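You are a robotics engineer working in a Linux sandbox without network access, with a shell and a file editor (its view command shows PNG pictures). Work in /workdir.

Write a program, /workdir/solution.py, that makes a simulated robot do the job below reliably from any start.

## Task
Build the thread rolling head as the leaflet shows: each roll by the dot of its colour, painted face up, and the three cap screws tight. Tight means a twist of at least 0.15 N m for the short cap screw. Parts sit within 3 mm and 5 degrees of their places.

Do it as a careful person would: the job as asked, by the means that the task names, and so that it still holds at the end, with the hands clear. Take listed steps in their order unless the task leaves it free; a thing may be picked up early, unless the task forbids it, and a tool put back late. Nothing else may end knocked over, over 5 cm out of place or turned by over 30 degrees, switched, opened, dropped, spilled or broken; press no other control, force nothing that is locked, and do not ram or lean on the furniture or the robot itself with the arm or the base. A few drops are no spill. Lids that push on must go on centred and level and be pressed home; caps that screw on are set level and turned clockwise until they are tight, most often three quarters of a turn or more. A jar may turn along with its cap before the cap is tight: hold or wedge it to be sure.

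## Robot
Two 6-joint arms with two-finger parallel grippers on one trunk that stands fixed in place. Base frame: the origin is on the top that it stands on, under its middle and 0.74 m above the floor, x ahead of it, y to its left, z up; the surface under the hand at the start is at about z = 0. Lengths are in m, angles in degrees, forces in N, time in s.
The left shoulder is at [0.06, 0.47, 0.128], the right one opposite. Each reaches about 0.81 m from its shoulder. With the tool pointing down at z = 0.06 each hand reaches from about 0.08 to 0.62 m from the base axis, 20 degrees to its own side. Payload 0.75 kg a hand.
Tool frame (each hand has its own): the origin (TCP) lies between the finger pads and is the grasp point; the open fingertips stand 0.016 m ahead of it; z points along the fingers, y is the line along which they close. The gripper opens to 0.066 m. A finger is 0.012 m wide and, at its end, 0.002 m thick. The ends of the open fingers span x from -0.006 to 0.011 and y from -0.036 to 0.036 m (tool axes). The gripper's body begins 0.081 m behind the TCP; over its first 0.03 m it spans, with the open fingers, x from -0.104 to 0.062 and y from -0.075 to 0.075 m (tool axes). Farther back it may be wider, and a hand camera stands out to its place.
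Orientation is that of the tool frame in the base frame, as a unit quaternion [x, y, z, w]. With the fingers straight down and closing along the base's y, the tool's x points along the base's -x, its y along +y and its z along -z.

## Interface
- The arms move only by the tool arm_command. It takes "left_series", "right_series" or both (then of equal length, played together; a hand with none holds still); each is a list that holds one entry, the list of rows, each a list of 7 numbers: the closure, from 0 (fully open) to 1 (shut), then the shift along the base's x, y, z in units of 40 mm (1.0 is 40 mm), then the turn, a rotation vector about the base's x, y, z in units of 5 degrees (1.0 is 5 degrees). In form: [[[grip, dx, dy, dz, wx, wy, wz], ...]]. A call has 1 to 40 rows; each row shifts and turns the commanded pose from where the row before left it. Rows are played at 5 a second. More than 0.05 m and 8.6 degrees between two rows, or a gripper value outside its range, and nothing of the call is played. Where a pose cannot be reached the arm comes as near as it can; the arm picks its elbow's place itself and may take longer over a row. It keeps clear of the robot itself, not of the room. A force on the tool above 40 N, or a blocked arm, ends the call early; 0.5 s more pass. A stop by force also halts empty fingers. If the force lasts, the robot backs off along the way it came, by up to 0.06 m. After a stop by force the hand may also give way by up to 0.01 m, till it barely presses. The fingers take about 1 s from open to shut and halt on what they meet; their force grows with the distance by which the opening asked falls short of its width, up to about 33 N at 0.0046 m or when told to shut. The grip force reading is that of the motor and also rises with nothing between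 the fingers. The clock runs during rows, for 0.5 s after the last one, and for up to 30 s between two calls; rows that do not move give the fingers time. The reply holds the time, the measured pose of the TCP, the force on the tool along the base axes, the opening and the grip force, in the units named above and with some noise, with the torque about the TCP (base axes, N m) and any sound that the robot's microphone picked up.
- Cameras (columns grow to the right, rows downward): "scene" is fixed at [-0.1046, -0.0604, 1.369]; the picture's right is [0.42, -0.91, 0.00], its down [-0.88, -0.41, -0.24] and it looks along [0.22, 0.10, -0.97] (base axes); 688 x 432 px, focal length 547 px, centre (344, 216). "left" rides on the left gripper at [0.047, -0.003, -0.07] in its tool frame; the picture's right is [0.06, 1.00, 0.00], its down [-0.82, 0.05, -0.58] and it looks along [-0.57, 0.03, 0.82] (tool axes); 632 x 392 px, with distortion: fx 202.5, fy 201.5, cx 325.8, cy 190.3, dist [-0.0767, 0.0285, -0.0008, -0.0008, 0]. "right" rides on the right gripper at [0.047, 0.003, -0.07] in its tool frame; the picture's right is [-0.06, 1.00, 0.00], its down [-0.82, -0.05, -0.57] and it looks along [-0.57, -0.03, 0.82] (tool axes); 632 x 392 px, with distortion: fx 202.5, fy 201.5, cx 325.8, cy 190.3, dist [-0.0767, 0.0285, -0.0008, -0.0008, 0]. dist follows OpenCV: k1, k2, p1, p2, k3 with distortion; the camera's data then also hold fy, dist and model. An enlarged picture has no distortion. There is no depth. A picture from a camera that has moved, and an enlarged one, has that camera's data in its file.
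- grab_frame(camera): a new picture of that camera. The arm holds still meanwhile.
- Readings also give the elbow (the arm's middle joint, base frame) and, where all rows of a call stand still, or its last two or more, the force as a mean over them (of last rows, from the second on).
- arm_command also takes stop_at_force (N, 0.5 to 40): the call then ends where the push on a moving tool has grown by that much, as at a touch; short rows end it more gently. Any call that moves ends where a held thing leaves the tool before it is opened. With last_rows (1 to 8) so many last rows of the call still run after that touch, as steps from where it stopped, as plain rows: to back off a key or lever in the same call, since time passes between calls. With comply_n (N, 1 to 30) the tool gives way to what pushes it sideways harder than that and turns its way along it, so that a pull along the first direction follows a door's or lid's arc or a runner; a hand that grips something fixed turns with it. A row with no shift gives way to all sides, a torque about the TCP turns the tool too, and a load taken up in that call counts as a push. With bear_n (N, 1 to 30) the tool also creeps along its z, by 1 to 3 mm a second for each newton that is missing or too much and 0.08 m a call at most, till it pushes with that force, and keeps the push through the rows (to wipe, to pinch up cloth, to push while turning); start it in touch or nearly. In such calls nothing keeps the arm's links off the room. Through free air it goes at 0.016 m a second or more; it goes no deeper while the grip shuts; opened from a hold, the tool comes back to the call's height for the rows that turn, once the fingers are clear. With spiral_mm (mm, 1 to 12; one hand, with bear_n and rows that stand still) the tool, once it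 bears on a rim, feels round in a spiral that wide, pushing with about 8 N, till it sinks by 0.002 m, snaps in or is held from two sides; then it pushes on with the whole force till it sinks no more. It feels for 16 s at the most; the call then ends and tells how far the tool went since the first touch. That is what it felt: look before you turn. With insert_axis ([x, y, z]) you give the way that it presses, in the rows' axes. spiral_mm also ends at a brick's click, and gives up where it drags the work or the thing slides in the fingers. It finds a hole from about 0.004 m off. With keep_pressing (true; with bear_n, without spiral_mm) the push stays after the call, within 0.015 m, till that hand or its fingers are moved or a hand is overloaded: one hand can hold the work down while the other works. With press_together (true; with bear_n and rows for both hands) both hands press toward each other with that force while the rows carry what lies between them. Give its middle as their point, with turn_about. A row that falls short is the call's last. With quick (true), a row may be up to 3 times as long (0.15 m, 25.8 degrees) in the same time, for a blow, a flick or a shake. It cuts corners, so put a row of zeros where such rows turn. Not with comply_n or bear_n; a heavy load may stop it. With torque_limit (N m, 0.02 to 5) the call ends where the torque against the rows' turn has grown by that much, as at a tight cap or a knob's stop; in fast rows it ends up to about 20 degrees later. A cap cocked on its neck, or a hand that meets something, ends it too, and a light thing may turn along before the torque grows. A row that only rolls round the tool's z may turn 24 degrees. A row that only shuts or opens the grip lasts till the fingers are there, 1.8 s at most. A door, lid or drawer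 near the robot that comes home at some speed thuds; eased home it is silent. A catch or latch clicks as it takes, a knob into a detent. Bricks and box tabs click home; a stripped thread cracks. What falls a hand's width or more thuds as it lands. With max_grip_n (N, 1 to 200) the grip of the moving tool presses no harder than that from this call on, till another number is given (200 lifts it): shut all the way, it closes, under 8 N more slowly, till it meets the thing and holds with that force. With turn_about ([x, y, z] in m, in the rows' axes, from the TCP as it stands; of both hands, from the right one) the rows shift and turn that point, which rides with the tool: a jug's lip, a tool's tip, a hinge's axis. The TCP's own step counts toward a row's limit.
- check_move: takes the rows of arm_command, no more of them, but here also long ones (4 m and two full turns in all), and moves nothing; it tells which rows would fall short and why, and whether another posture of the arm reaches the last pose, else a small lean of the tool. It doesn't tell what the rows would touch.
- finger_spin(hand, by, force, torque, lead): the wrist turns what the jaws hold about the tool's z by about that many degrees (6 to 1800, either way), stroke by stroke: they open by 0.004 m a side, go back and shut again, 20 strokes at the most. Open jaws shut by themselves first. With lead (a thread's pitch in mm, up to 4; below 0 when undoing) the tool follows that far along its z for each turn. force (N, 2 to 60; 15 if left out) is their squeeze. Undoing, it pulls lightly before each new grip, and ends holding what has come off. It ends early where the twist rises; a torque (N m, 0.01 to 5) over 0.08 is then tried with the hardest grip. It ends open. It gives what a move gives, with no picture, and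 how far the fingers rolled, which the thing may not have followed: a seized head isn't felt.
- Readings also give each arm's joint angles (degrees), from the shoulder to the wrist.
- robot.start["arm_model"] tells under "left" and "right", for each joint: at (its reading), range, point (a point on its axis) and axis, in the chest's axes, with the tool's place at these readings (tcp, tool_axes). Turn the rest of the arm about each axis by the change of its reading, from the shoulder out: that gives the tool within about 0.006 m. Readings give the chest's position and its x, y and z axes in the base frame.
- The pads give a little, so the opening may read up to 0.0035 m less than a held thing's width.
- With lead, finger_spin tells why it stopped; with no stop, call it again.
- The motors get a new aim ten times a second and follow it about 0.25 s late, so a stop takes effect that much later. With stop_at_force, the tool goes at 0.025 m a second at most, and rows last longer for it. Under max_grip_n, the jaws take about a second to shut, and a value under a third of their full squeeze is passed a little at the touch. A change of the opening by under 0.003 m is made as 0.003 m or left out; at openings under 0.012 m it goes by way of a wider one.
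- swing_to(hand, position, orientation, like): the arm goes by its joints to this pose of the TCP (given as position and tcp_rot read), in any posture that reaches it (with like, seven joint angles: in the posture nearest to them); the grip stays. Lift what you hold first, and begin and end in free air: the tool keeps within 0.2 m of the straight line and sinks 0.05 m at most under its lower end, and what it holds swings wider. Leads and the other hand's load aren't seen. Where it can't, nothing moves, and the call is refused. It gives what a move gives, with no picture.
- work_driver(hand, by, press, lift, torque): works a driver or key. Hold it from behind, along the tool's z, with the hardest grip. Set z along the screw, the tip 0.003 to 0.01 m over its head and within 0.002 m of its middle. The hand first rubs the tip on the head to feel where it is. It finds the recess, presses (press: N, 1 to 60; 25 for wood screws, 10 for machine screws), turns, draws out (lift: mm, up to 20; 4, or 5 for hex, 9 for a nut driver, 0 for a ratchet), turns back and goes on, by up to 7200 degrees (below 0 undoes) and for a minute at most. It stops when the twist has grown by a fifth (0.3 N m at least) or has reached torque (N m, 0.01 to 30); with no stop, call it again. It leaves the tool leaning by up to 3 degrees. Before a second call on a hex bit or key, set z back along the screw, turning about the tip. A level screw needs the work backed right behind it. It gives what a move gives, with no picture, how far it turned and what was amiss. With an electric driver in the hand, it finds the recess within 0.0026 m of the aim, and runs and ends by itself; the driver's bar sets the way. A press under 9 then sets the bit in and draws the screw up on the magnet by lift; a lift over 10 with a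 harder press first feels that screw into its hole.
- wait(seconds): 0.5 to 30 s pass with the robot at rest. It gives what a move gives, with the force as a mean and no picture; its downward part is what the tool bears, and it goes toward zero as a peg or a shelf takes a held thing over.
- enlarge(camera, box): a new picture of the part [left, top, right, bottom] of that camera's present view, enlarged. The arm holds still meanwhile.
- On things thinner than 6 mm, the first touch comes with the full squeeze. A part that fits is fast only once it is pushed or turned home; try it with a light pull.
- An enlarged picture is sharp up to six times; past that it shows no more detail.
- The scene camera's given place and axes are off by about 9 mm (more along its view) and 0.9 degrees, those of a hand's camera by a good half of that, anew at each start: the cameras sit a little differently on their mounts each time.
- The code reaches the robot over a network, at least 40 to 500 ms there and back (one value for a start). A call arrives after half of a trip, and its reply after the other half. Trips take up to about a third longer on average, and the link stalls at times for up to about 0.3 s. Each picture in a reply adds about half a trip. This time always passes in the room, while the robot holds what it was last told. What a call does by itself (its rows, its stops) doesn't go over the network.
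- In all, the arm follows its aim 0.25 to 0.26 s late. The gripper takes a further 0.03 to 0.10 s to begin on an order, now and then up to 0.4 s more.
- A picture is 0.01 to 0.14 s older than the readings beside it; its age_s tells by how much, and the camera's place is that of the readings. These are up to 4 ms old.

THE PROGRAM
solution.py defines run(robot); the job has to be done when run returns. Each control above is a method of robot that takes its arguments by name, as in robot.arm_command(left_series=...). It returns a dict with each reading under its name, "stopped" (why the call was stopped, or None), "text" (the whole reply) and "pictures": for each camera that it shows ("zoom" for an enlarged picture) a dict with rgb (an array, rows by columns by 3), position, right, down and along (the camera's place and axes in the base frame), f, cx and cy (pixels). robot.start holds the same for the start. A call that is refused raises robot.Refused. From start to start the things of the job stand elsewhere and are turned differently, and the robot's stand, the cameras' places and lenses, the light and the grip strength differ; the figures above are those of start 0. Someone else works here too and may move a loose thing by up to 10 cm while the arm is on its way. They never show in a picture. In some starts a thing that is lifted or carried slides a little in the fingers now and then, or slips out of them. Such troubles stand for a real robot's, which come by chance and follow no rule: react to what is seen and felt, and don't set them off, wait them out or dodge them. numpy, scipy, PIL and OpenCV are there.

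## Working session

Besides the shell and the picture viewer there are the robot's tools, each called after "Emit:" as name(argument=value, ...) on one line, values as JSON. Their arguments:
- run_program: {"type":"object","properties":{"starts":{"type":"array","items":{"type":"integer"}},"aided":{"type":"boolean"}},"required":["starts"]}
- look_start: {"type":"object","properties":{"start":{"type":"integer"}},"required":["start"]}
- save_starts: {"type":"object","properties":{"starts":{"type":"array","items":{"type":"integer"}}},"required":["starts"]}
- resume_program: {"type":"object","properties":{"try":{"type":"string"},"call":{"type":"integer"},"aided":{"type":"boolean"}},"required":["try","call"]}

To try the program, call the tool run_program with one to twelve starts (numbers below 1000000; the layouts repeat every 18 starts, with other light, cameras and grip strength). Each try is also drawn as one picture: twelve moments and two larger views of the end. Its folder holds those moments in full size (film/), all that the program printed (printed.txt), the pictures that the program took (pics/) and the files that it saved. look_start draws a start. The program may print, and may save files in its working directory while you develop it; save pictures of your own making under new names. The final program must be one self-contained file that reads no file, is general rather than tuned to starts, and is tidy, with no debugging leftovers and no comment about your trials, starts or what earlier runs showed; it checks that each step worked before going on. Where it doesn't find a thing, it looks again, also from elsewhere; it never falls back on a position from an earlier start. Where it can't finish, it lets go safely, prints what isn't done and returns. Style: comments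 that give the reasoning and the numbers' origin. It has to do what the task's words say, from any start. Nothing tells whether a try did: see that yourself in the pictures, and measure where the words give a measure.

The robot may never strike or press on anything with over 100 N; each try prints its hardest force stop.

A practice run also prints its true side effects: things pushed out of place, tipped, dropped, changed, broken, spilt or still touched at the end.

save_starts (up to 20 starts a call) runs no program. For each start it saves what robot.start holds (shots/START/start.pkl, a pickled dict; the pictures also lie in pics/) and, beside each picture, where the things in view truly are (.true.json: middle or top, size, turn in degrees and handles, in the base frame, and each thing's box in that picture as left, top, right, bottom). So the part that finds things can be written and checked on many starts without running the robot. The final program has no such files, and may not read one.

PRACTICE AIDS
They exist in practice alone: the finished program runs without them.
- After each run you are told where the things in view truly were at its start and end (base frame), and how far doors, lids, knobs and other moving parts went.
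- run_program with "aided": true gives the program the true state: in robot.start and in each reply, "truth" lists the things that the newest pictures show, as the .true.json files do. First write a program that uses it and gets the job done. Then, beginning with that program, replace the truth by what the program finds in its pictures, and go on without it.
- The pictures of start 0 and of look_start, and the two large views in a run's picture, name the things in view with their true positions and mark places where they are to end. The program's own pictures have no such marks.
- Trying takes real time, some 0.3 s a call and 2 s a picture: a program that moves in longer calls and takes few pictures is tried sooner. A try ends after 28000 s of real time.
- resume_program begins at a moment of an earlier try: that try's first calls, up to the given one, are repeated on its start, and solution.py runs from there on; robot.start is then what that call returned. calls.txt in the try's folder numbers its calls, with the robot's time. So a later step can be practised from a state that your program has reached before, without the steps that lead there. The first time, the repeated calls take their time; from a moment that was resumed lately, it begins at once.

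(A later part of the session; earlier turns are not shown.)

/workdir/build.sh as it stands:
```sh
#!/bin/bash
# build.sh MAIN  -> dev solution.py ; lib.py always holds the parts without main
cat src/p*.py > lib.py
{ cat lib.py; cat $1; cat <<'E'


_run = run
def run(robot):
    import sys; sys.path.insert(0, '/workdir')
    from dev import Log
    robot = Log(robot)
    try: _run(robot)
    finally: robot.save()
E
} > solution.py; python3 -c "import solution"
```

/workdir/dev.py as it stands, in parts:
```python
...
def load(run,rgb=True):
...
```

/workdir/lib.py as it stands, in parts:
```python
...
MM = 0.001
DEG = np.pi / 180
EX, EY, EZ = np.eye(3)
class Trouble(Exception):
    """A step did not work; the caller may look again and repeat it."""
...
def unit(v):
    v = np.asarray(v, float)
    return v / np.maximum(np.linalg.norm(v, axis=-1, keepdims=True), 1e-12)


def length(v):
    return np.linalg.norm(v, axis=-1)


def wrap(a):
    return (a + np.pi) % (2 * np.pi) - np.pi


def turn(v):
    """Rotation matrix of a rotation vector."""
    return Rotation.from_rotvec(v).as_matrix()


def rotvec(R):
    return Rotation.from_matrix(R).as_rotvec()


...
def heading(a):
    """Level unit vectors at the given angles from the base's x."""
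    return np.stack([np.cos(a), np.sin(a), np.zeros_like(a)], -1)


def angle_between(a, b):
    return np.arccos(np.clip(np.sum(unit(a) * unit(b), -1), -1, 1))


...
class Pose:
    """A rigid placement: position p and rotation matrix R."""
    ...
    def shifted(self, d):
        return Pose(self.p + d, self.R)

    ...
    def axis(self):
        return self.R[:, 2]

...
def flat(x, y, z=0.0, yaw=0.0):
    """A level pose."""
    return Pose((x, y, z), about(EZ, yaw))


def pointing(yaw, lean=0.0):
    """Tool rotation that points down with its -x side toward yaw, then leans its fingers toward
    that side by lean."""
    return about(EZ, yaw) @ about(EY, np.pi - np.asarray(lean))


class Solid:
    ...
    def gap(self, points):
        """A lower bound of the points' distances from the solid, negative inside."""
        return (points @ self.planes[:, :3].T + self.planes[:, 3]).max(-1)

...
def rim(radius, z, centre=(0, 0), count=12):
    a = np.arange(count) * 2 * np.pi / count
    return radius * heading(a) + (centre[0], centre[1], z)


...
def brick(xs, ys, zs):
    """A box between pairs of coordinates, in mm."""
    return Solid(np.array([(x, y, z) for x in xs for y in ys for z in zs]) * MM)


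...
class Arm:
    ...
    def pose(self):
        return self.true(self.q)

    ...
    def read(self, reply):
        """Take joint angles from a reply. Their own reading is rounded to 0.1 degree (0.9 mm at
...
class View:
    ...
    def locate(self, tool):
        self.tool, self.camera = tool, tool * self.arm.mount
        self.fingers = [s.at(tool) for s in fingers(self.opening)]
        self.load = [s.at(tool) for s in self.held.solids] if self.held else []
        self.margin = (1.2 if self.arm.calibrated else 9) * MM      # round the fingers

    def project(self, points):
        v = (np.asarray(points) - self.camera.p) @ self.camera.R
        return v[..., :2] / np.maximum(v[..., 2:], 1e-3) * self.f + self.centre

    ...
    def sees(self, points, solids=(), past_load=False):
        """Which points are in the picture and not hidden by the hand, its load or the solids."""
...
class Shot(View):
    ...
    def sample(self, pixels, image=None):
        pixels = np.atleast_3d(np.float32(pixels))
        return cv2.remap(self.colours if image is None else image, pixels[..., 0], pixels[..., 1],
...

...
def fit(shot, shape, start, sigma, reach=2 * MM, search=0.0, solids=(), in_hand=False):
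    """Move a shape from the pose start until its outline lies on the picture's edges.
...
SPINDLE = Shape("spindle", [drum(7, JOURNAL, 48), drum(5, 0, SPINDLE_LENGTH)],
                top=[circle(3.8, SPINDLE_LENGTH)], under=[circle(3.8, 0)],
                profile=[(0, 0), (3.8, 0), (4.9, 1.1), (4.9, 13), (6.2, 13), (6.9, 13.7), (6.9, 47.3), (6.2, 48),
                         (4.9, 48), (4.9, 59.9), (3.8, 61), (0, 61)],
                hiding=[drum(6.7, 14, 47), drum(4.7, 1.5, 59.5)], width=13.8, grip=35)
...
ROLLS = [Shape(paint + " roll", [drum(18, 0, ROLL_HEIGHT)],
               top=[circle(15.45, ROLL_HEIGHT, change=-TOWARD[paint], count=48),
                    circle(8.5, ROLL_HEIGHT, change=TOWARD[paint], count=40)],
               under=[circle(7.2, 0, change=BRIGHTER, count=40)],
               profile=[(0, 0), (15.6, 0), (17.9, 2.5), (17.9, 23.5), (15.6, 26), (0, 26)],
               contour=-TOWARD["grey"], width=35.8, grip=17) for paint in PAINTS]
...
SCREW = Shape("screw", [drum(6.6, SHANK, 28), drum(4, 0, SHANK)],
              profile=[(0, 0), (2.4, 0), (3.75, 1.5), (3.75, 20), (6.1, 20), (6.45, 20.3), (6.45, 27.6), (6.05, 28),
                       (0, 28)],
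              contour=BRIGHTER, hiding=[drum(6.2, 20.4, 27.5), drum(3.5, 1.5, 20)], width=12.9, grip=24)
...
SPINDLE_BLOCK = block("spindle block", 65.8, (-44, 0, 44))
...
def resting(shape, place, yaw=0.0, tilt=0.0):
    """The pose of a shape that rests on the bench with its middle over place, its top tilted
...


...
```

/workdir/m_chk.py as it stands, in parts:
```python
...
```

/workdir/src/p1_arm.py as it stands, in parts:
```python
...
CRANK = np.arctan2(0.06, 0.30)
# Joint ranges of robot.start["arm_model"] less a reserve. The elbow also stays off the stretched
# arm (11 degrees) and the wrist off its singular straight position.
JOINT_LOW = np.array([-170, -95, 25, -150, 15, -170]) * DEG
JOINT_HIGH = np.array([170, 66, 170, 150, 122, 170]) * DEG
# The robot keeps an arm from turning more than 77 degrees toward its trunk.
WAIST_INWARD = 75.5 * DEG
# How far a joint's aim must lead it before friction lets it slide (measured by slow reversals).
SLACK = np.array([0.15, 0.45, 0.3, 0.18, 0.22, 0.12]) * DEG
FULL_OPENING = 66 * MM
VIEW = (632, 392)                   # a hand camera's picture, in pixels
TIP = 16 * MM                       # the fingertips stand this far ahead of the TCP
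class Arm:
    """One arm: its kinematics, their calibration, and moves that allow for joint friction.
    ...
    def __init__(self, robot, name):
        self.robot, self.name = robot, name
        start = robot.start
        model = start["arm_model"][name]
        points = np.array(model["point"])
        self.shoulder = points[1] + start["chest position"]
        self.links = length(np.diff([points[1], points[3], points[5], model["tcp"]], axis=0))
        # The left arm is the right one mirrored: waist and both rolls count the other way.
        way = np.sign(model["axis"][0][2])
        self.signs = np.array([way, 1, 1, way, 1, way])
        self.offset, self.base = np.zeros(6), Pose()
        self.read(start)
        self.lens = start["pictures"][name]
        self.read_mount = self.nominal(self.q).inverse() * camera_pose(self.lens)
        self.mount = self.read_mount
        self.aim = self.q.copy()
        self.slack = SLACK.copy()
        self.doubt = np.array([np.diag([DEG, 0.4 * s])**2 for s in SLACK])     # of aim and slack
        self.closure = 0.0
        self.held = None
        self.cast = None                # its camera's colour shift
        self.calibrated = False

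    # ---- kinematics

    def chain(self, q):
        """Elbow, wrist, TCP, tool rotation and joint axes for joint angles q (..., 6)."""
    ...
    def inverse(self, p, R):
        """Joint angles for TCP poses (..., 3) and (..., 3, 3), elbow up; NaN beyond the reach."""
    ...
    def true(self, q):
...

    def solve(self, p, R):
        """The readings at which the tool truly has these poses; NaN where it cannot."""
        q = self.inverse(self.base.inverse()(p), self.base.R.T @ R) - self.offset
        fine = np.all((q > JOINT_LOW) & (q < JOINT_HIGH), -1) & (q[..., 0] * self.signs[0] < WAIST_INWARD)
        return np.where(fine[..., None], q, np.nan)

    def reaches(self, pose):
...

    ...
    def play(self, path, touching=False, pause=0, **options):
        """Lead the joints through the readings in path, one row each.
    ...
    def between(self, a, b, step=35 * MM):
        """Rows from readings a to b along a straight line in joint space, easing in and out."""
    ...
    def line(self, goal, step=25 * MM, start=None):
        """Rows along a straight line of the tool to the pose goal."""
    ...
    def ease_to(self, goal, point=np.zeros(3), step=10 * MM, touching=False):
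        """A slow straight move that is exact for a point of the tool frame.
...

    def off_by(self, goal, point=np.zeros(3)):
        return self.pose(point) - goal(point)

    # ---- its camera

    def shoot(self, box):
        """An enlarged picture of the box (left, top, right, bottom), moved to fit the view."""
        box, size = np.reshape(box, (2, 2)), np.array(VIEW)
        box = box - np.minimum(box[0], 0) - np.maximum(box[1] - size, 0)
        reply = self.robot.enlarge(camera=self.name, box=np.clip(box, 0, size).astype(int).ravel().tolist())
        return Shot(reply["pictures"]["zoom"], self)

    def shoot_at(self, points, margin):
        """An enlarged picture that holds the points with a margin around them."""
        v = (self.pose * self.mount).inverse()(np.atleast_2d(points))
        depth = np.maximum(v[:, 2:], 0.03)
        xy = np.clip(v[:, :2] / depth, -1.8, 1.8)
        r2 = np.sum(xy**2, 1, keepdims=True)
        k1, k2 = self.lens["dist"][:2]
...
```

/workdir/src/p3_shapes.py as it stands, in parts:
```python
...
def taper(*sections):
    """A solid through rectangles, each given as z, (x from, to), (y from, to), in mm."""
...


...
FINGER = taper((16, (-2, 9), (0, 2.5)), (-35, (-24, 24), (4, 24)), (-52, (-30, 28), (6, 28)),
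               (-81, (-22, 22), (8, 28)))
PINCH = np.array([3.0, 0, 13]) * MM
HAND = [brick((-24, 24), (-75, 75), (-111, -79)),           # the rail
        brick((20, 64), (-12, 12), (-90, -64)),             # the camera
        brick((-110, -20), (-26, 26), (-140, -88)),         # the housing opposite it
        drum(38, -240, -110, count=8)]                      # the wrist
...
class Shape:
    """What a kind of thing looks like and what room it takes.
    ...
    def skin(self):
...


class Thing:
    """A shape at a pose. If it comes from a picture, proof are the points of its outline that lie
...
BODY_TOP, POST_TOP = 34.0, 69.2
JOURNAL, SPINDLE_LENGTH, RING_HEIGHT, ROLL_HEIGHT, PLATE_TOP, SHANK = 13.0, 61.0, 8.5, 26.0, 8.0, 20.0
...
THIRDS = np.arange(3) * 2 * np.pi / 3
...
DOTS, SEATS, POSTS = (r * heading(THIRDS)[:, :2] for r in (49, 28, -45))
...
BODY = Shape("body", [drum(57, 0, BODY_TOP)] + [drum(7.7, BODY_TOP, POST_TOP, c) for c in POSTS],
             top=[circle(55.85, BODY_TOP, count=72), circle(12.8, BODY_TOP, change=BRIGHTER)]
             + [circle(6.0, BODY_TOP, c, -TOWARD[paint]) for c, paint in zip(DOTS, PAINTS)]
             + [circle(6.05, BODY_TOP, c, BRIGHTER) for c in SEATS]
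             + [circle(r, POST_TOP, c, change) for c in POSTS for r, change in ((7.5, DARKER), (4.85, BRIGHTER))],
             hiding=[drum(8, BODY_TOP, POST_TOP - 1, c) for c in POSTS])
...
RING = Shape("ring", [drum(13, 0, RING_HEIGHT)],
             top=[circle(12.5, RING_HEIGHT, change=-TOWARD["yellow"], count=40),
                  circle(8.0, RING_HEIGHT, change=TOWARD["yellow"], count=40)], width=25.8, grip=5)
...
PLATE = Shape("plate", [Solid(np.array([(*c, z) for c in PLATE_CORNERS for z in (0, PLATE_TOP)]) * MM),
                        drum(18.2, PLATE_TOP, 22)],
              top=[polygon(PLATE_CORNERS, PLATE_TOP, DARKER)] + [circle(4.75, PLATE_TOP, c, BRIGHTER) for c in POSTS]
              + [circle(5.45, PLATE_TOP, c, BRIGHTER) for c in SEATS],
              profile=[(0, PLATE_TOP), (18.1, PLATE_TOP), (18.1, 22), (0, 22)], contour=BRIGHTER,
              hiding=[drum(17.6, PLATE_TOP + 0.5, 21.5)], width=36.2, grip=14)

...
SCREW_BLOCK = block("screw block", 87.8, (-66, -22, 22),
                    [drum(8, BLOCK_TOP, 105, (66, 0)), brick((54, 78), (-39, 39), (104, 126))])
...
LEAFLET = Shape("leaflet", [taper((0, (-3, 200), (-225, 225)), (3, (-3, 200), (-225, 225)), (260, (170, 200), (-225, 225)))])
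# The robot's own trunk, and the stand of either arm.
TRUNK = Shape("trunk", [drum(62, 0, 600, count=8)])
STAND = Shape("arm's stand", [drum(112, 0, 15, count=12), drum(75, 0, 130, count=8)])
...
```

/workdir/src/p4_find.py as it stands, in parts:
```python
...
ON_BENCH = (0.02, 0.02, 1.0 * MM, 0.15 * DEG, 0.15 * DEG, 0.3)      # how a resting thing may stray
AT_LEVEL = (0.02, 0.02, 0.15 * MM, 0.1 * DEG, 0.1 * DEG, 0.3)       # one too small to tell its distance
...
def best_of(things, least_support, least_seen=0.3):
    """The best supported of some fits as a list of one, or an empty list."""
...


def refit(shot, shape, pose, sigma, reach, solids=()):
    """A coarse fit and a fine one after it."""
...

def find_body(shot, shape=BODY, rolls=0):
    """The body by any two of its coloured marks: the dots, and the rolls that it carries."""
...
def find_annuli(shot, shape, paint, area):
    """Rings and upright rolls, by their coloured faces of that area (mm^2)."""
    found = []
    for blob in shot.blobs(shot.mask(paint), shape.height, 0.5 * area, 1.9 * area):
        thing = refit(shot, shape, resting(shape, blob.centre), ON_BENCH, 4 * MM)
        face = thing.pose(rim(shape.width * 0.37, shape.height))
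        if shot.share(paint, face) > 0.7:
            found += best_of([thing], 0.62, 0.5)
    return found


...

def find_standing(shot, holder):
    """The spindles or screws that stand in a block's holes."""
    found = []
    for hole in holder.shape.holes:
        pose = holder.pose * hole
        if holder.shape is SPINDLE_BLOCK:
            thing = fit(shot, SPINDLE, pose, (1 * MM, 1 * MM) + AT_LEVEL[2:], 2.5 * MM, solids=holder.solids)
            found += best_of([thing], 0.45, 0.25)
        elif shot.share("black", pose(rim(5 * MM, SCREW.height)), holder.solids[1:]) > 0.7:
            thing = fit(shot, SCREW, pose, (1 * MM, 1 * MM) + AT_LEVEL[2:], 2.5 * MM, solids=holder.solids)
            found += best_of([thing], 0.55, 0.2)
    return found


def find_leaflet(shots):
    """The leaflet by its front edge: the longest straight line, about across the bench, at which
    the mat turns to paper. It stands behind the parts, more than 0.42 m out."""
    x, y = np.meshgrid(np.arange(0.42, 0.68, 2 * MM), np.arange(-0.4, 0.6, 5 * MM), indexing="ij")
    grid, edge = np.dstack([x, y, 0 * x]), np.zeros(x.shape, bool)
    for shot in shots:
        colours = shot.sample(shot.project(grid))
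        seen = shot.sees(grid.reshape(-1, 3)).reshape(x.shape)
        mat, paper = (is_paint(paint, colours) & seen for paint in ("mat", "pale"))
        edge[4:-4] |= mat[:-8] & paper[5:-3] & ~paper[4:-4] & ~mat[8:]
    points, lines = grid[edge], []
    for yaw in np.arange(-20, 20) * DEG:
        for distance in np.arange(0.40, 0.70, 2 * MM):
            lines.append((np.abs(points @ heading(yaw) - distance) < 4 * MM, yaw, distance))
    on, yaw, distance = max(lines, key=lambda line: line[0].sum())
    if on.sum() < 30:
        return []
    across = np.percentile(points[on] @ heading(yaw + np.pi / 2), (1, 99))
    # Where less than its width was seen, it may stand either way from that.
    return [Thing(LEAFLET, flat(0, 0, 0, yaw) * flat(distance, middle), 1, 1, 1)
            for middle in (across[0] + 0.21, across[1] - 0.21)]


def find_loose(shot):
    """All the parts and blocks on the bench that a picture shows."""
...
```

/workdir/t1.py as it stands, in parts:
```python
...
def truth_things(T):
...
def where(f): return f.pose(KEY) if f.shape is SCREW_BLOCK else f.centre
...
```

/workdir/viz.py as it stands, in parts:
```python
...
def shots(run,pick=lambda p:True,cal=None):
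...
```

View /workdir/v/a.png

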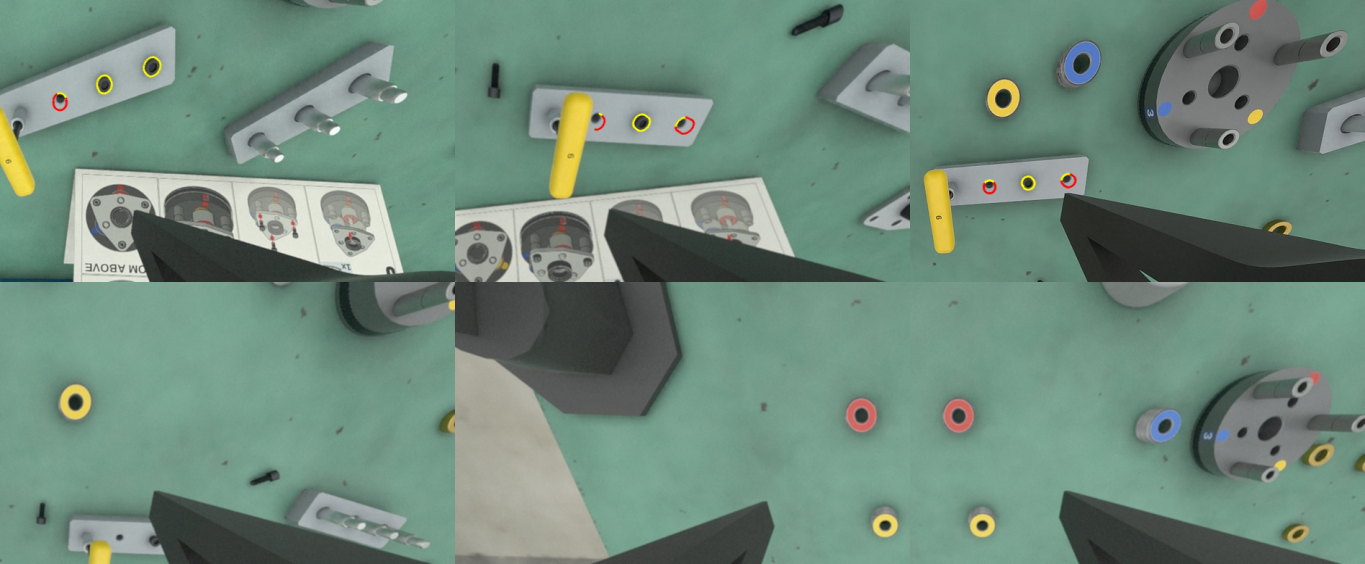

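```bash
cd /workdir && python3 - <<'E'
p='src/p4_find.py'; s=open(p).read()
a=s.index('def find_standing'); b=s.index('def find_leaflet')
s=s[:a]+'''def find_standing(shot, holder):
    """The spindles or screws that stand in a block's holes."""
    shape = SPINDLE if holder.shape is SPINDLE_BLOCK else SCREW
    fits = [fit(shot, shape, holder.pose * hole, (1 * MM, 1 * MM) + AT_LEVEL[2:], 2.5 * MM, solids=holder.solids)
            for hole in holder.shape.holes]
    return [thing for thing in fits if thing.support > 0.55 and thing.seen > 0.25]


'''+s[b:]
open(p,'w').write(s)
E
./build.sh m_chk.py; python3 - <<'E'
from viz import *
from t1 import truth_things
for k in range(8):
    lg,notes,A,S=shots(f'runs/007_start{k}',lambda p:p['tag']=='survey'); TT=truth_things(lg[0][2]['truth']); o=[]
    for sh,c,t in TT:
        if sh in ROLLS:
            V=[]
            for s in S:
                P=c*[1,1,0]+rim(12*MM,26*MM)
                if s.sees(P).all():
                    f=refit(s,sh,resting(sh,c),ON_BENCH,4*MM); V.append(np.r_[np.median(s.sample(s.project(f.pose(rim(12*MM,26*MM)))[None])[0],0),f.support])
            V=np.array(V); o.append(f"{sh.name[0]} {V.min(0).round(2)}..{V.max(0).round(2)}")
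    print(k,*sorted(o))
E
```

```text
0 b [ 0.04 -0.5   0.5   0.9 ]..[ 0.06 -0.43  0.53  1.  ] r [-0.16  0.96 -0.12  0.71]..[-0.1   1.04 -0.1   0.8 ] y [ 0.17  0.11 -1.4   0.8 ]..[ 0.23  0.12 -1.23  1.  ]
1 b [ 0.03 -0.5   0.51  0.94]..[ 0.06 -0.45  0.53  1.  ] r [-0.17  0.95 -0.12  0.73]..[-0.1   1.05 -0.1   0.81] y [ 0.23  0.06 -1.31  0.86]..[ 0.24  0.1  -1.14  1.  ]
2 b [ 0.03 -0.53  0.51  0.88]..[ 0.07 -0.45  0.54  1.  ] r [-0.09  0.97 -0.11  0.71]..[-0.09  0.97 -0.11  0.71] y [ 0.27  0.13 -1.19  0.99]..[ 0.27  0.13 -1.19  0.99]
3 b [ 0.03 -0.49  0.51  0.91]..[ 0.06 -0.45  0.53  0.96] r [-0.09  0.94 -0.1   0.58]..[-0.08  0.95 -0.1   0.58] y [ 0.24  0.11 -1.22  1.  ]..[ 0.33  0.12 -1.11  1.  ]
4 b [ 0.04 -0.5   0.5   0.9 ]..[ 0.08 -0.45  0.53  1.  ] r [-0.16  0.92 -0.12  0.7 ]..[-0.07  1.06 -0.1   0.82] y [ 0.26  0.1  -1.17  0.99]..[ 0.26  0.1  -1.17  0.99]
5 b [ 0.05 -0.51  0.5   0.9 ]..[ 0.09 -0.44  0.52  1.  ] r [-0.11  0.95 -0.11  0.71]..[-0.08  0.99 -0.11  0.75] y [ 0.21  0.09 -1.26  0.93]..[ 0.21  0.09 -1.26  0.93]
6 b [ 0.06 -0.53  0.52  0.9 ]..[ 0.08 -0.46  0.55  1.  ] r [-0.14  0.99 -0.13  0.82]..[-0.09  1.04 -0.11  0.83] y [ 0.29  0.13 -1.22  1.  ]..[ 0.3   0.13 -1.18  1.  ]
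7 b [ 0.02 -0.52  0.5   0.92]..[ 0.09 -0.43  0.54  1.  ] r [-0.1   0.97 -0.11  0.69]..[-0.1   0.97 -0.11  0.69] y [ 0.29  0.12 -1.17  1.  ]..[ 0.29  0.12 -1.17  1.  ]
```

```bash
cd /workdir && python3 - <<'E'
p='src/p4_find.py'; s=open(p).read()
s=s.replace("found += best_of([thing], 0.62, 0.5)","found += best_of([thing], 0.52, 0.5)")
open(p,'w').write(s)

p='src/p1_arm.py'; s=open(p).read()
a=s.index("# Joint ranges of robot.start"); b=s.index("# How far a joint's aim must lead")
s=s[:a]+'''# Joint ranges of robot.start["arm_model"] less a reserve. The elbow also stays off the stretched
# arm (11 degrees) and the wrist off its singular straight position.
JOINT_LOW = np.array([-172, -101, 20, -172, 8, -172]) * DEG
JOINT_HIGH = np.array([172, 68, 175, 172, 124, 172]) * DEG
# The robot keeps an arm from turning more than 77 degrees toward its trunk (check_move tells).
WAIST_INWARD = 76.7 * DEG
# A planned pose keeps this far from all these limits, to leave room for corrections.
SPARE = np.array([1.2, 3, 7, 20, 4, 10]) * DEG
'''+s[b:]
s=s.replace('''    def solve(self, p, R):
        """The readings at which the tool truly has these poses; NaN where it cannot."""
        q = self.inverse(self.base.inverse()(p), self.base.R.T @ R) - self.offset
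        fine = np.all((q > JOINT_LOW) & (q < JOINT_HIGH), -1) & (q[..., 0] * self.signs[0] < WAIST_INWARD)
        return np.where(fine[..., None], q, np.nan)
''','''    def solve(self, p, R, spare=0.0):
        """The readings at which the tool truly has these poses; NaN where it cannot."""
        q = self.inverse(self.base.inverse()(p), self.base.R.T @ R) - self.offset
        fine = np.all((q > self.low + spare) & (q < self.high - spare), -1)
        return np.where(fine[..., None], q, np.nan)

    def tools(self, q):
        """Positions and rotations of the tool for an array of readings."""
        _, _, p, R, _ = self.chain(q + self.offset)
        return self.base(p), self.base.R @ R
''')
s=s.replace('''        self.offset, self.base = np.zeros(6), Pose()
''','''        self.low, self.high = JOINT_LOW.copy(), JOINT_HIGH.copy()
        (self.high if way > 0 else self.low)[0] = way * WAIST_INWARD
        self.offset, self.base = np.zeros(6), Pose()
''')
s=s.replace('''        self.calibrated = False
''','''        self.calibrated = False
        self.shunned = []               # readings at which something went wrong
''')
s=s.replace('''    def off_by(self, goal, point=np.zeros(3)):
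        return self.pose(point) - goal(point)
''','''    def off_by(self, goal, point=np.zeros(3)):
        return self.pose(point) - goal(point)

    def settle(self, goal, point, across, along=1.5 * MM):
        """Ease a point of the tool to its place until it is that near, level and in height."""
        for _ in range(6):
            off = self.off_by(goal, point)
            self.robot.say('    settle', off / MM)  #DBG
            if length(off[:2]) < across and abs(off[2]) < along:
                return
            self.ease_to(goal, point)
            across, along = 1.15 * across, 1.15 * along

    def set_opening(self, opening):
        """Open or shut the fingers; they halt on what they meet."""
        self.closure = np.clip(1 - opening / FULL_OPENING, 0, 1)
        self.play([], pause=3)
''')
open(p,'w').write(s)

p='src/p3_shapes.py'; s=open(p).read()
s=s.replace("width=36.2, grip=14)","width=36.2, grip=15.5)")
s=s.replace('''# The robot's own trunk,''','''# Until the bench has been seen, anything up to the key's height may stand anywhere on it, and the
# leaflet right behind that.
UNSEEN = Shape("unseen", [brick((-200, 900), (-900, 900), (0, 130)), LEAFLET.solids[0].at(flat(0.43, 0.09))])
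# The robot's own trunk,''')
open(p,'w').write(s)
E
cat > src/p5_bench.py <<'E'


# ---------------------------------------------------------------- what is where

FINGER_SKIN = FINGER.skin(5 * MM)
HAND_SKIN = np.vstack([solid.skin(16 * MM) for solid in HAND])
FAR = 30 * MM           # gaps wider than this are all the same
PARTS = [SPINDLE] * 3 + [RING] * 3 + ROLLS + [PLATE] + [SCREW] * 3      # in the leaflet's order


def hand_points(opening, load=None):
    """Points on the hand and its load in the tool frame, and the gap that each must keep: little
    at the fingertips, which are placed exactly, more where the hand's shape is only roughly known."""
    finger = FINGER_SKIN + opening / 2 * EY
    points = np.vstack([finger, finger * (1, -1, 1), HAND_SKIN] + ([load.pose(load.shape.skin)] if load else []))
    return points, np.interp(points[:, 2], (-0.08, -0.03, TIP), (8 * MM, 1.5 * MM, 1 * MM))


def seat(shape, i):
    """The pose of a part in the finished head, at the i-th spindle or post, in the body's frame."""
    place, z = {SPINDLE: (SEATS[i], BODY_TOP - JOURNAL), RING: (SEATS[i], BODY_TOP), PLATE: ((0, 0), POST_TOP),
                SCREW: (POSTS[i], POST_TOP + PLATE_TOP - SHANK)}.get(shape, (SEATS[i], BODY_TOP + RING_HEIGHT))
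    return Pose(np.r_[place, z] * MM)


class Bench:
    """The things on the bench as they were last seen, and the head as far as it is built."""

    def __init__(self, arms):
        self.fixed = [Thing(TRUNK, Pose())] + [Thing(STAND, flat(*arm.shoulder[:2])) for arm in arms]
        self.things = [Thing(UNSEEN, Pose())]
        self.head = None
        self.mounted = {}       # (shape, i): the part, in the body's frame

    def all_of(self, shape):
        return [thing for thing in self.things if thing.shape is shape]

    def missing(self):
        """The names of the things that must be on the bench but have not been seen."""
        wanted = PARTS + [SPINDLE_BLOCK, SCREW_BLOCK, LEAFLET]
        known = [thing.shape for thing in self.things + list(self.mounted.values())]
        return sorted({s.name for s in wanted if known.count(s) < wanted.count(s)}) + ["body"] * (not self.head)

    def note(self, thing):
        """Take in a sighting; of two sightings of one thing the better stays."""
        same = [t for t in self.all_of(thing.shape) if length(t.centre - thing.centre) < 12 * MM]
        if all(t.quality < thing.quality for t in same):
            self.things = [t for t in self.things if t not in same] + [thing]

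    def swap(self, old, new=None):
        self.things = [t for t in self.things if t is not old] + ([new] if new else [])

    def head_shape(self):
        """The body with what it carries. Of these parts only the plate sits fast enough for its
        edges to tell where the body is."""
        parts = list(self.mounted.values())
        solids = [solid for part in parts for solid in part.solids]
        edges = BODY.top
        for solid in solids:
            edges = edges[solid.gap(edges[:, 0] + 0.5 * MM * EZ) > 0]
        edges = [edges] + [np.stack([part.pose(PLATE.top[:, 0]), PLATE.top[:, 1] @ part.pose.R.T,
                                     PLATE.top[:, 2] @ part.pose.R.T, PLATE.top[:, 3]], 1)
                           for part in parts if part.shape is PLATE]
        return Shape("head", BODY.solids + solids, edges, hiding=BODY.hiding + solids)

    def mount(self, key, pose=None):
        """Count a part as on the head, at a pose in the body's frame; with none, as not on it."""
        self.mounted.pop(key, None)
        if pose:
            self.mounted[key] = Thing(key[0], pose)
        self.head = Thing(self.head_shape(), self.head.pose)

    def solids_near(self, thing):
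        """What might hide pieces of a thing."""
        others = [t for t in self.things + [self.head] if t and t is not thing and t.shape.name != "unseen"]
        return [solid for t in others if 2 * MM < length(t.centre - thing.centre) < 0.16 for solid in t.solids]

    def room(self, p, R, hand, but=None):
        """For tool poses (n, 3) and (n, 3, 3): how much farther than it must the hand stays from
        the bench and from all the things but one."""
        points, reserve = hand
        at = (points @ np.swapaxes(R, 1, 2) + p[:, None]).reshape(-1, 3)
        gaps = np.minimum(at[:, 2], FAR)
        for thing in self.fixed + self.things + [self.head]:
            if thing is None or thing is but:
                continue
            corners = thing.pose(thing.shape.corners)
            low, high = corners.min(0) - FAR, corners.max(0) + FAR
            near = np.flatnonzero((at[:, 2] < high[2]) & (at[:, 0] > low[0]) & (at[:, 0] < high[0])
                                  & (at[:, 1] > low[1]) & (at[:, 1] < high[1]))
            for solid in thing.obstacles if len(near) else ():
                gaps[near] = np.minimum(gaps[near], solid.gap(at[near]))
        return (gaps.reshape(len(p), len(points)) - reserve).min(1, initial=FAR)
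E
cat > src/p6_plan.py <<'E'


# ---------------------------------------------------------------- choosing poses and ways

RISE = 65 * MM                  # the hand comes and goes straight up and down by at least this
TO_TAKE, TO_LET_GO = 10 * MM, 6 * MM        # how much wider than a part the fingers open
CLEAR = 12 * MM                 # kept from everything in fast moves, which cut corners
LOOK = unit([-0.15, 0, 1])      # the middle of what the camera sees past the fingers, in the tool frame
SPINS = np.arange(24) * 15 * DEG


def costs(bench, arm, p, R, hand, but=None):
    """What speaks against each of the tool poses for taking or leaving a part; inf: impossible."""
    q = arm.solve(p, R, SPARE)
    lean = angle_between(R[:, :, 2], -EZ)
    fine = ~np.isnan(q[:, 0] + arm.solve(p + RISE * EZ, R, SPARE / 2)[:, 0]) & (lean < 62 * DEG)
    cost = np.full(len(p), np.inf)
    q, room = q[fine], bench.room(p[fine], R[fine], hand, but)
    cost[fine] = ((lean[fine] / (25 * DEG))**2 + 4 * np.maximum(1 - room / (3.5 * MM), 0) + np.where(room < 0, np.inf, 0)
                  + np.maximum(1 - room / (15 * MM), 0) + (q[:, 3] / (70 * DEG))**2 + (q[:, 5] / (140 * DEG))**4
                  + np.maximum(1 - q[:, 4] / (35 * DEG), 0) * 8 + np.maximum(1 - q[:, 2] / (45 * DEG), 0) * 3
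                  + sum(12 * np.exp(-(length(q - bad) / (15 * DEG))**2) for bad in arm.shunned))
    return cost


def lying(pose):
    return abs(pose.axis[2]) < 0.5


def grasps(bench, arm, thing):
    """The ways to take a part, the best first: each its cost, its kind and the tool's pose in the
    part's frame. Ways of one kind differ only by a turn under which the part looks the same."""
    shape, pose = thing.shape, thing.pose
    spin, lean = (x.ravel() for x in np.meshgrid(SPINS, np.arange(-24, 24) * 7.5 * DEG))
    kinds = np.arange(len(spin)) // 24 * 24 + (np.arange(len(spin)) % 8 if shape is PLATE else 0)
    if lying(pose):                 # the fingers must close level, across it
        spin = spin + np.arctan2(pose.R[2, 1], pose.R[2, 0])
    R = pose.R @ pointing(spin, lean)
    level = (np.abs(R[:, 2, 1]) < 0.13) & (R[:, 2, 2] < -0.45)
    R, kinds = R[level], kinds[level]
    p = pose(shape.grip) - R @ PINCH
    # A low part is taken a little higher if a corner of the fingertips would touch the bench.
    p[:, 2] += np.clip(2 * MM - p[:, 2] - (FINGER.corners @ R[:, 2].T).min(0), 0, 2.5 * MM)
    cost = costs(bench, arm, p, R, hand_points(shape.width + TO_TAKE))
    return [(cost[k], kinds[k], pose.inverse() * Pose(p[k], R[k])) for k in np.argsort(cost) if cost[k] < np.inf]


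def placing(bench, arm, shape, hold, target, but=None):
    """The best way to leave a part, held so, at a target: its cost and the part's pose there."""
    poses = [target * flat(0, 0, 0, spin) for spin in (THIRDS if shape is PLATE else SPINS)]
    if lying(target):
        drop = [abs((pose * hold).R[2, 1]) for pose in poses]
        poses = [pose for pose, d in zip(poses, drop) if d < min(drop) + 0.05]
    tools = [pose * hold for pose in poses]
    cost = costs(bench, arm, np.array([t.p for t in tools]), np.array([t.R for t in tools]),
                 hand_points(shape.width + TO_LET_GO), but)
    return cost.min(), poses[np.argmin(cost)]


def transfer(bench, arm, thing, target, ways=None):
    """The best hold with which an arm can both take a part and leave it at a target: its cost and
    the tool's pose in the part's frame."""
    best, tried = (np.inf, None), set()
    for cost, kind, hold in grasps(bench, arm, thing) if ways is None else ways:
        if cost >= best[0]:
            break
        if kind not in tried:
            tried.add(kind)
            best = min(best, (cost + placing(bench, arm, thing.shape, hold, target, thing)[0], hold), key=lambda b: b[0])
    return best


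def route(bench, arm, goal):
    """Rows to the pose goal: straight up as far as needed, across, and straight down."""
    hand, here = hand_points(max(arm.opening, FULL_OPENING * (1 - arm.closure)), arm.held), arm.pose
    step = (25 if arm.held else 35) * MM

    def raised(pose, level):
        higher = [pose.shifted(up * EZ) for up in np.arange(max(level - pose.p[2], 0), 0, -0.01)]
        return next((x for x in higher if arm.reaches(x)), pose)

    if not arm.reaches(goal):
        raise Trouble("a pose is out of reach")
    for detour, level in itertools.product((False, True), (0, 0.06, 0.09, 0.12, 0.15, 0.18, 0.22, 0.26, 0.32)):
        start, end = raised(here, level), raised(goal, level)
        stops = [arm.q if start is here else arm.solve(start.p, start.R), arm.solve(end.p, end.R)]
        if detour:                  # by way of a pose over the middle of the bench
            stops.insert(1, arm.solve(np.array([0.28, arm.shoulder[1] / 2, 0.28]), pointing(0)))
        legs = list(zip(stops, stops[1:]))
        checked = np.array([stops[0]] + [q for a, b in legs for q in arm.between(a, b, 15 * MM)])
        if bench.room(*arm.tools(checked), hand).min() < CLEAR:
            continue
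        try:
            return ((arm.line(start, step) if start is not here else []) + [q for a, b in legs for q in arm.between(a, b, step)]
                    + (arm.line(goal, 20 * MM, end) if end is not goal else []))
        except Trouble:
            continue
    raise Trouble("there is no free way")


def views(bench, arm, point, distances, tilts):
    """Readings at which the camera looks at a point from these distances and tilts, with the hand
    well clear; and each one's distance and tilt."""
    yaw, way, tilt, far = (x.ravel() for x in np.meshgrid(np.arange(12) * 30 * DEG, np.arange(8) * 45 * DEG, tilts, distances))
    R = turn(heading(way) * tilt[:, None]) @ pointing(yaw, np.arcsin(LOOK[0]))
    p = point - far[:, None] * (R @ LOOK) - R @ arm.mount.p
    q = arm.solve(p, R, SPARE)
    fine = (np.abs(q[:, 3]) < 75 * DEG) & (q[:, 4] > 25 * DEG) & (np.abs(q[:, 5]) < 140 * DEG) & ((tilt > 0) | (way == 0))
    fine[fine] = bench.room(p[fine], R[fine], hand_points(FULL_OPENING, arm.held)) > CLEAR + 8 * MM
    return q[fine], far[fine], tilt[fine]


def varied_views(bench, arm, point, count=8):
    """Views for the calibration: each as unlike the others as can be in its joint angles, and near."""
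    q, far, _ = views(bench, arm, point, (0.17, 0.24, 0.32, 0.42), np.array([12, 27, 42]) * DEG)
    if len(q) < count:
        raise Trouble(f"the {arm.name} camera cannot look at the body")
    scaled, chosen = q * (1, 1, 1, 1, 1, 0.5), [np.argmin(far)]
    while len(chosen) < count:
        chosen.append(np.argmax(length(scaled[:, None] - scaled[chosen]).min(1) / far**0.7))
    return [arm.true(x) for x in sorted(q[chosen], key=lambda x: x[5])]
E
cat > src/p7_job.py <<'E'


# ---------------------------------------------------------------- moving and looking

HALVES = ([10, 0, 350, 211], [290, 0, 630, 211])    # the picture above the open fingers, in two zooms


class Looking:
    """Both arms at the bench: how they get about, calibrate themselves and find the things."""

    def __init__(self, robot):
        self.robot = robot
        self.left, self.right = self.arms = Arm(robot, "left"), Arm(robot, "right")
        self.bench = Bench(self.arms)
        self.parked = set()

    def go(self, arm, goal):
        """Bring a hand to a pose, with the other one out of the way."""
        for other in self.arms:
            if other is not arm:
                self.park(other)
        self.parked.discard(arm)
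        self.travel(arm, goal)

    def travel(self, arm, goal):
        upset = arm.play(route(self.bench, arm, goal))
        if upset:
            self.robot.say('UPSET', upset, arm.reply['text'][-300:])  #DBG
            arm.shunned.append(arm.solve(goal.p, goal.R))
            raise Trouble(f"the {arm.name} arm was stopped: {upset}")

    def park(self, arm):
        if arm not in self.parked:
            self.travel(arm, Pose((0.28, 1.05 * arm.shoulder[1], 0.27), pointing(0)))
            self.parked.add(arm)

    def pictures_from(self, arm, pose):
        try:
            self.go(arm, pose)
        except Trouble:
            return []
        return [arm.shoot(box) for box in HALVES]

    def sweep(self, arm):
        """Pictures of the arm's side of the bench, in three strips that overlap."""
        y = 0.28 if arm is self.left else -0.17
        return [shot for x, lean in ((0.38, 12), (0.34, -8), (0.21, -8))
                for shot in self.pictures_from(arm, Pose((x, y, 0.33), pointing(0, lean * DEG)))]

    def closer_pictures(self):
        """Pictures of the bench piece by piece, from other sides than the sweep's."""
        for arm, ys in ((self.left, (0.08, 0.28, 0.48)), (self.right, (-0.02, -0.22, -0.42))):
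            for y, x in itertools.product(ys, (0.46, 0.29, 0.12)):
                q, far, tilt = views(self.bench, arm, np.array([x, y, 0]), (0.33, 0.42), np.array([0, 12, 27]) * DEG)
                if len(q):
                    turned = np.abs(arm.tools(q)[1][:, 0, 0])
                    yield self.pictures_from(arm, arm.true(q[np.argmin(tilt + far + 0.3 * turned + 0.05 * length(q - arm.q))]))

    def find_head(self, shots):
        """The best sighting of the head in the pictures, and the picture that gave it."""
        rolls = sum((shape, i) in self.bench.mounted for i, shape in enumerate(ROLLS))
        found = [(head, shot) for shot in shots for head in find_body(shot, self.bench.head_shape(), rolls)]
        return max(found, key=lambda pair: pair[0].quality, default=(None, None))

    def calibrate(self, arm, place):
        """Calibrate an arm on views of the body; returns the body's pose in the arm's own frame."""
        seen = []
        for pose in varied_views(self.bench, arm, place):
            try:
                self.go(arm, pose)
            except Trouble:
                continue
            head, shot = self.find_head([arm.shoot_at(place, 85 * MM)])
            if head:
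                seen.append((shot.q, shot.camera.inverse() * head.pose))
        if len(seen) >= 6:
            body, misfit = arm.calibrate(seen)
            self.robot.say('calibrated', arm.name, len(seen), misfit, arm.offset / DEG)  #DBG
            if misfit < 2:
                return body
        raise Trouble(f"the {arm.name} arm's views of the body do not agree")

    def get_bearings(self):
        """Calibrate both arms; returns the sweeps that were taken for it."""
        for arm in self.arms:
            arm.offset, arm.base, arm.mount, arm.calibrated = np.zeros(6), Pose(), arm.read_mount, False
        shots = self.sweep(self.left)
        head, first = self.find_head(shots)
        for more in () if head else self.closer_pictures():
            head, first = self.find_head(more)
            if head:
                break
        else:
            if not head:
                raise Trouble("the body is nowhere to be seen")
        shots += self.sweep(self.right)
        self.robot.tag = 'cal'  #DBG
        for_right, for_left = (self.calibrate(arm, head.centre) for arm in (self.right, self.left))
        # From here on the body stands level on z = 0, where the left arm sees it.
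        body = flat(*for_left.p[:2], 0, for_left.yaw)
        self.left.base, self.right.base = body * for_left.inverse(), body * for_right.inverse()
        # That holds for both arms only if it has stayed put since its first picture.
        then = first.arm.true(first.q) * first.arm.mount * first.camera.inverse() * head.pose
        self.robot.say('body', body.p / MM, body.yaw / DEG, 'then', (then.p - body.p) / MM, wrap(then.yaw - body.yaw) / DEG, 'right base', (self.right.base(body.p) - body.p) / MM, rotvec(self.right.base.R) / DEG)  #DBG
        if length((then.p - body.p)[:2]) > 6 * MM or abs(wrap(then.yaw - body.yaw)) > 2.5 * DEG:
            raise Trouble("the body was moved during the calibration")
        for arm in self.arms:
            arm.calibrated = True
            self.robot.note('cal', arm.name, offset=arm.offset, mount=arm.mount, base=arm.base)  #DBG
        for shot in shots:
            shot.locate(shot.arm.true(shot.q))
        return shots

    def survey(self):
        """Find everything anew, from more places as long as something is missing."""
        self.robot.tag = 'survey'  #DBG
        shots = self.sweep(self.left) + self.sweep(self.right) if self.left.calibrated else self.get_bearings()
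        self.robot.tag = 'survey'  #DBG
        bench, more = self.bench, self.closer_pictures()
        bench.things, bench.head = bench.all_of(LEAFLET) or find_leaflet(shots), None
        while shots is not None:
            bench.head = bench.head or self.find_head(shots)[0]
            for shot in shots:
                self.take_in(shot)
            self.robot.say('survey: missing', bench.missing(), ' '.join(f'{t.shape.name}({t.centre[0]*1e3:.0f},{t.centre[1]*1e3:.0f})' for t in bench.things))  #DBG
            shots = next(more, None) if bench.missing() else None
        if not bench.head:
            raise Trouble("the body is nowhere to be seen")

    def take_in(self, shot):
        """Note the loose things in a picture, but for what is seen on the head or on the leaflet."""
        bench = self.bench
        screens = [solid for thing in bench.all_of(LEAFLET)[:1] + [bench.head] if thing for solid in thing.solids]
        for thing in find_loose(shot):
            if shot.sees(thing.centre[None], screens)[0]:
                bench.note(thing)
        for holder in bench.all_of(SPINDLE_BLOCK) + bench.all_of(SCREW_BLOCK):
            for thing in find_standing(shot, holder):
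                bench.note(thing)
E
cat > m_sur.py <<'E'
def run(robot):
    J=Looking(robot); J.survey()
    robot.note('things',things=[(t.shape.name,t.pose) for t in J.bench.things],head=J.bench.head.pose)
    print(J.bench.missing())
    A=J.left; J.park(A); W=[]
    for w in (.046,.036,.023,.02,.01,0,.02,.066):
        A.set_opening(w); W.append(round(A.opening*1e3,1))
    print(W)
E
./build.sh m_sur.py; python3 - <<'E'
from viz import *
lg,notes,A,S=shots('runs/007_start0',lambda p:False,cal=False)
for h,a in A.items():
    y=.28 if h=='left' else -.17
    for x,lean in ((0.38, 12), (0.34, -8), (0.21, -8)): print(h,(a.solve(np.array([x,y,.33]),pointing(0,lean*DEG))/DEG).round())
    print((a.solve(np.array((0.28, 1.05 * a.shoulder[1], 0.27)),pointing(0))/DEG).round(),(a.solve(np.array([0.28, a.shoulder[1] / 2, 0.28]),pointing(0))/DEG).round())
B=Bench(list(A.values())); print(len(hand_points(.03)[0]))
for P in ([.14,.27,.035],[.375,.05,.035],[.16,.07,.035]):
  for h,a in A.items():
    t=time.time(); V=varied_views(B,a,np.array(P)); n=0
    for v in V: r=route(B,a,v); a.q=r[-1]; n+=len(r)
    print(h,n,round(time.time()-t,2),[int(length(v.p-P)*1e3) for v in V])
E
```

```text
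left [-34.  -1.  73.   7.  99. -33.]
left [-32.   4.  66.  -5. 117. -34.]
left [-47. -16.  87.  -6. 114. -49.]
[  6. -26. 107.  -0.  99.   6.] [-47.  -7.  88.   0.  99. -47.]
right [ 47.  15.  51.  -9. 106.  44.]
right [nan nan nan nan nan nan]
right [ 59.   1.  69.   8. 114.  62.]
[ -6. -26. 107.   0.  99.  -6.] [47. -7. 88. -0. 99. 47.]
1552
left 136 0.24 [167, 167, 246, 167, 246, 167, 167, 167]
right 49 0.02 [346, 247, 247, 346, 247, 346, 247, 346]
left 117 0.13 [167, 246, 167, 246, 167, 167, 246, 167]
right 127 0.09 [247, 169, 169, 169, 169, 247, 247, 169]
left 114 0.09 [167, 345, 246, 167, 167, 167, 246, 167]
right 105 0.05 [346, 169, 247, 169, 169, 247, 247, 169]
```

```bash
cd /workdir && python3 - <<'E'
p='src/p3_shapes.py'; s=open(p).read()
s=s.replace('''UNSEEN = Shape("unseen", [brick((-200, 900), (-900, 900), (0, 130)), LEAFLET.solids[0].at(flat(0.43, 0.09))])''','''UNSEEN = Shape("unseen", [brick((-200, 900), (-900, 900), (0, 130)),
                          taper((0, (430, 900), (-900, 900)), (400, (690, 900), (-900, 900)))])''')
open(p,'w').write(s)
p='src/p7_job.py'; s=open(p).read()
s=s.replace("((0.38, 12), (0.34, -8), (0.21, -8))","((0.38, 12), (0.30, -2), (0.20, -7))")
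open(p,'w').write(s)
E
./build.sh m_sur.py; python3 - <<'E'
from viz import *
lg,notes,A,S=shots('runs/007_start0',lambda p:False,cal=False)
for h,a in A.items():
    y=.28 if h=='left' else -.17
    for x,lean in ((0.38, 12), (0.30, -2), (0.20, -7)): print(h,(a.solve(np.array([x,y,.33]),pointing(0,lean*DEG))/DEG).round())
E
```

```text
left [-34.  -1.  73.   7.  99. -33.]
left [-38.  -6.  77.  -1. 110. -38.]
left [-49. -18.  89.  -6. 113. -51.]
right [ 47.  15.  51.  -9. 106.  44.]
right [ 51.  10.  57.   2. 114.  51.]
right [ 61.  -0.  71.   7. 113.  64.]
```

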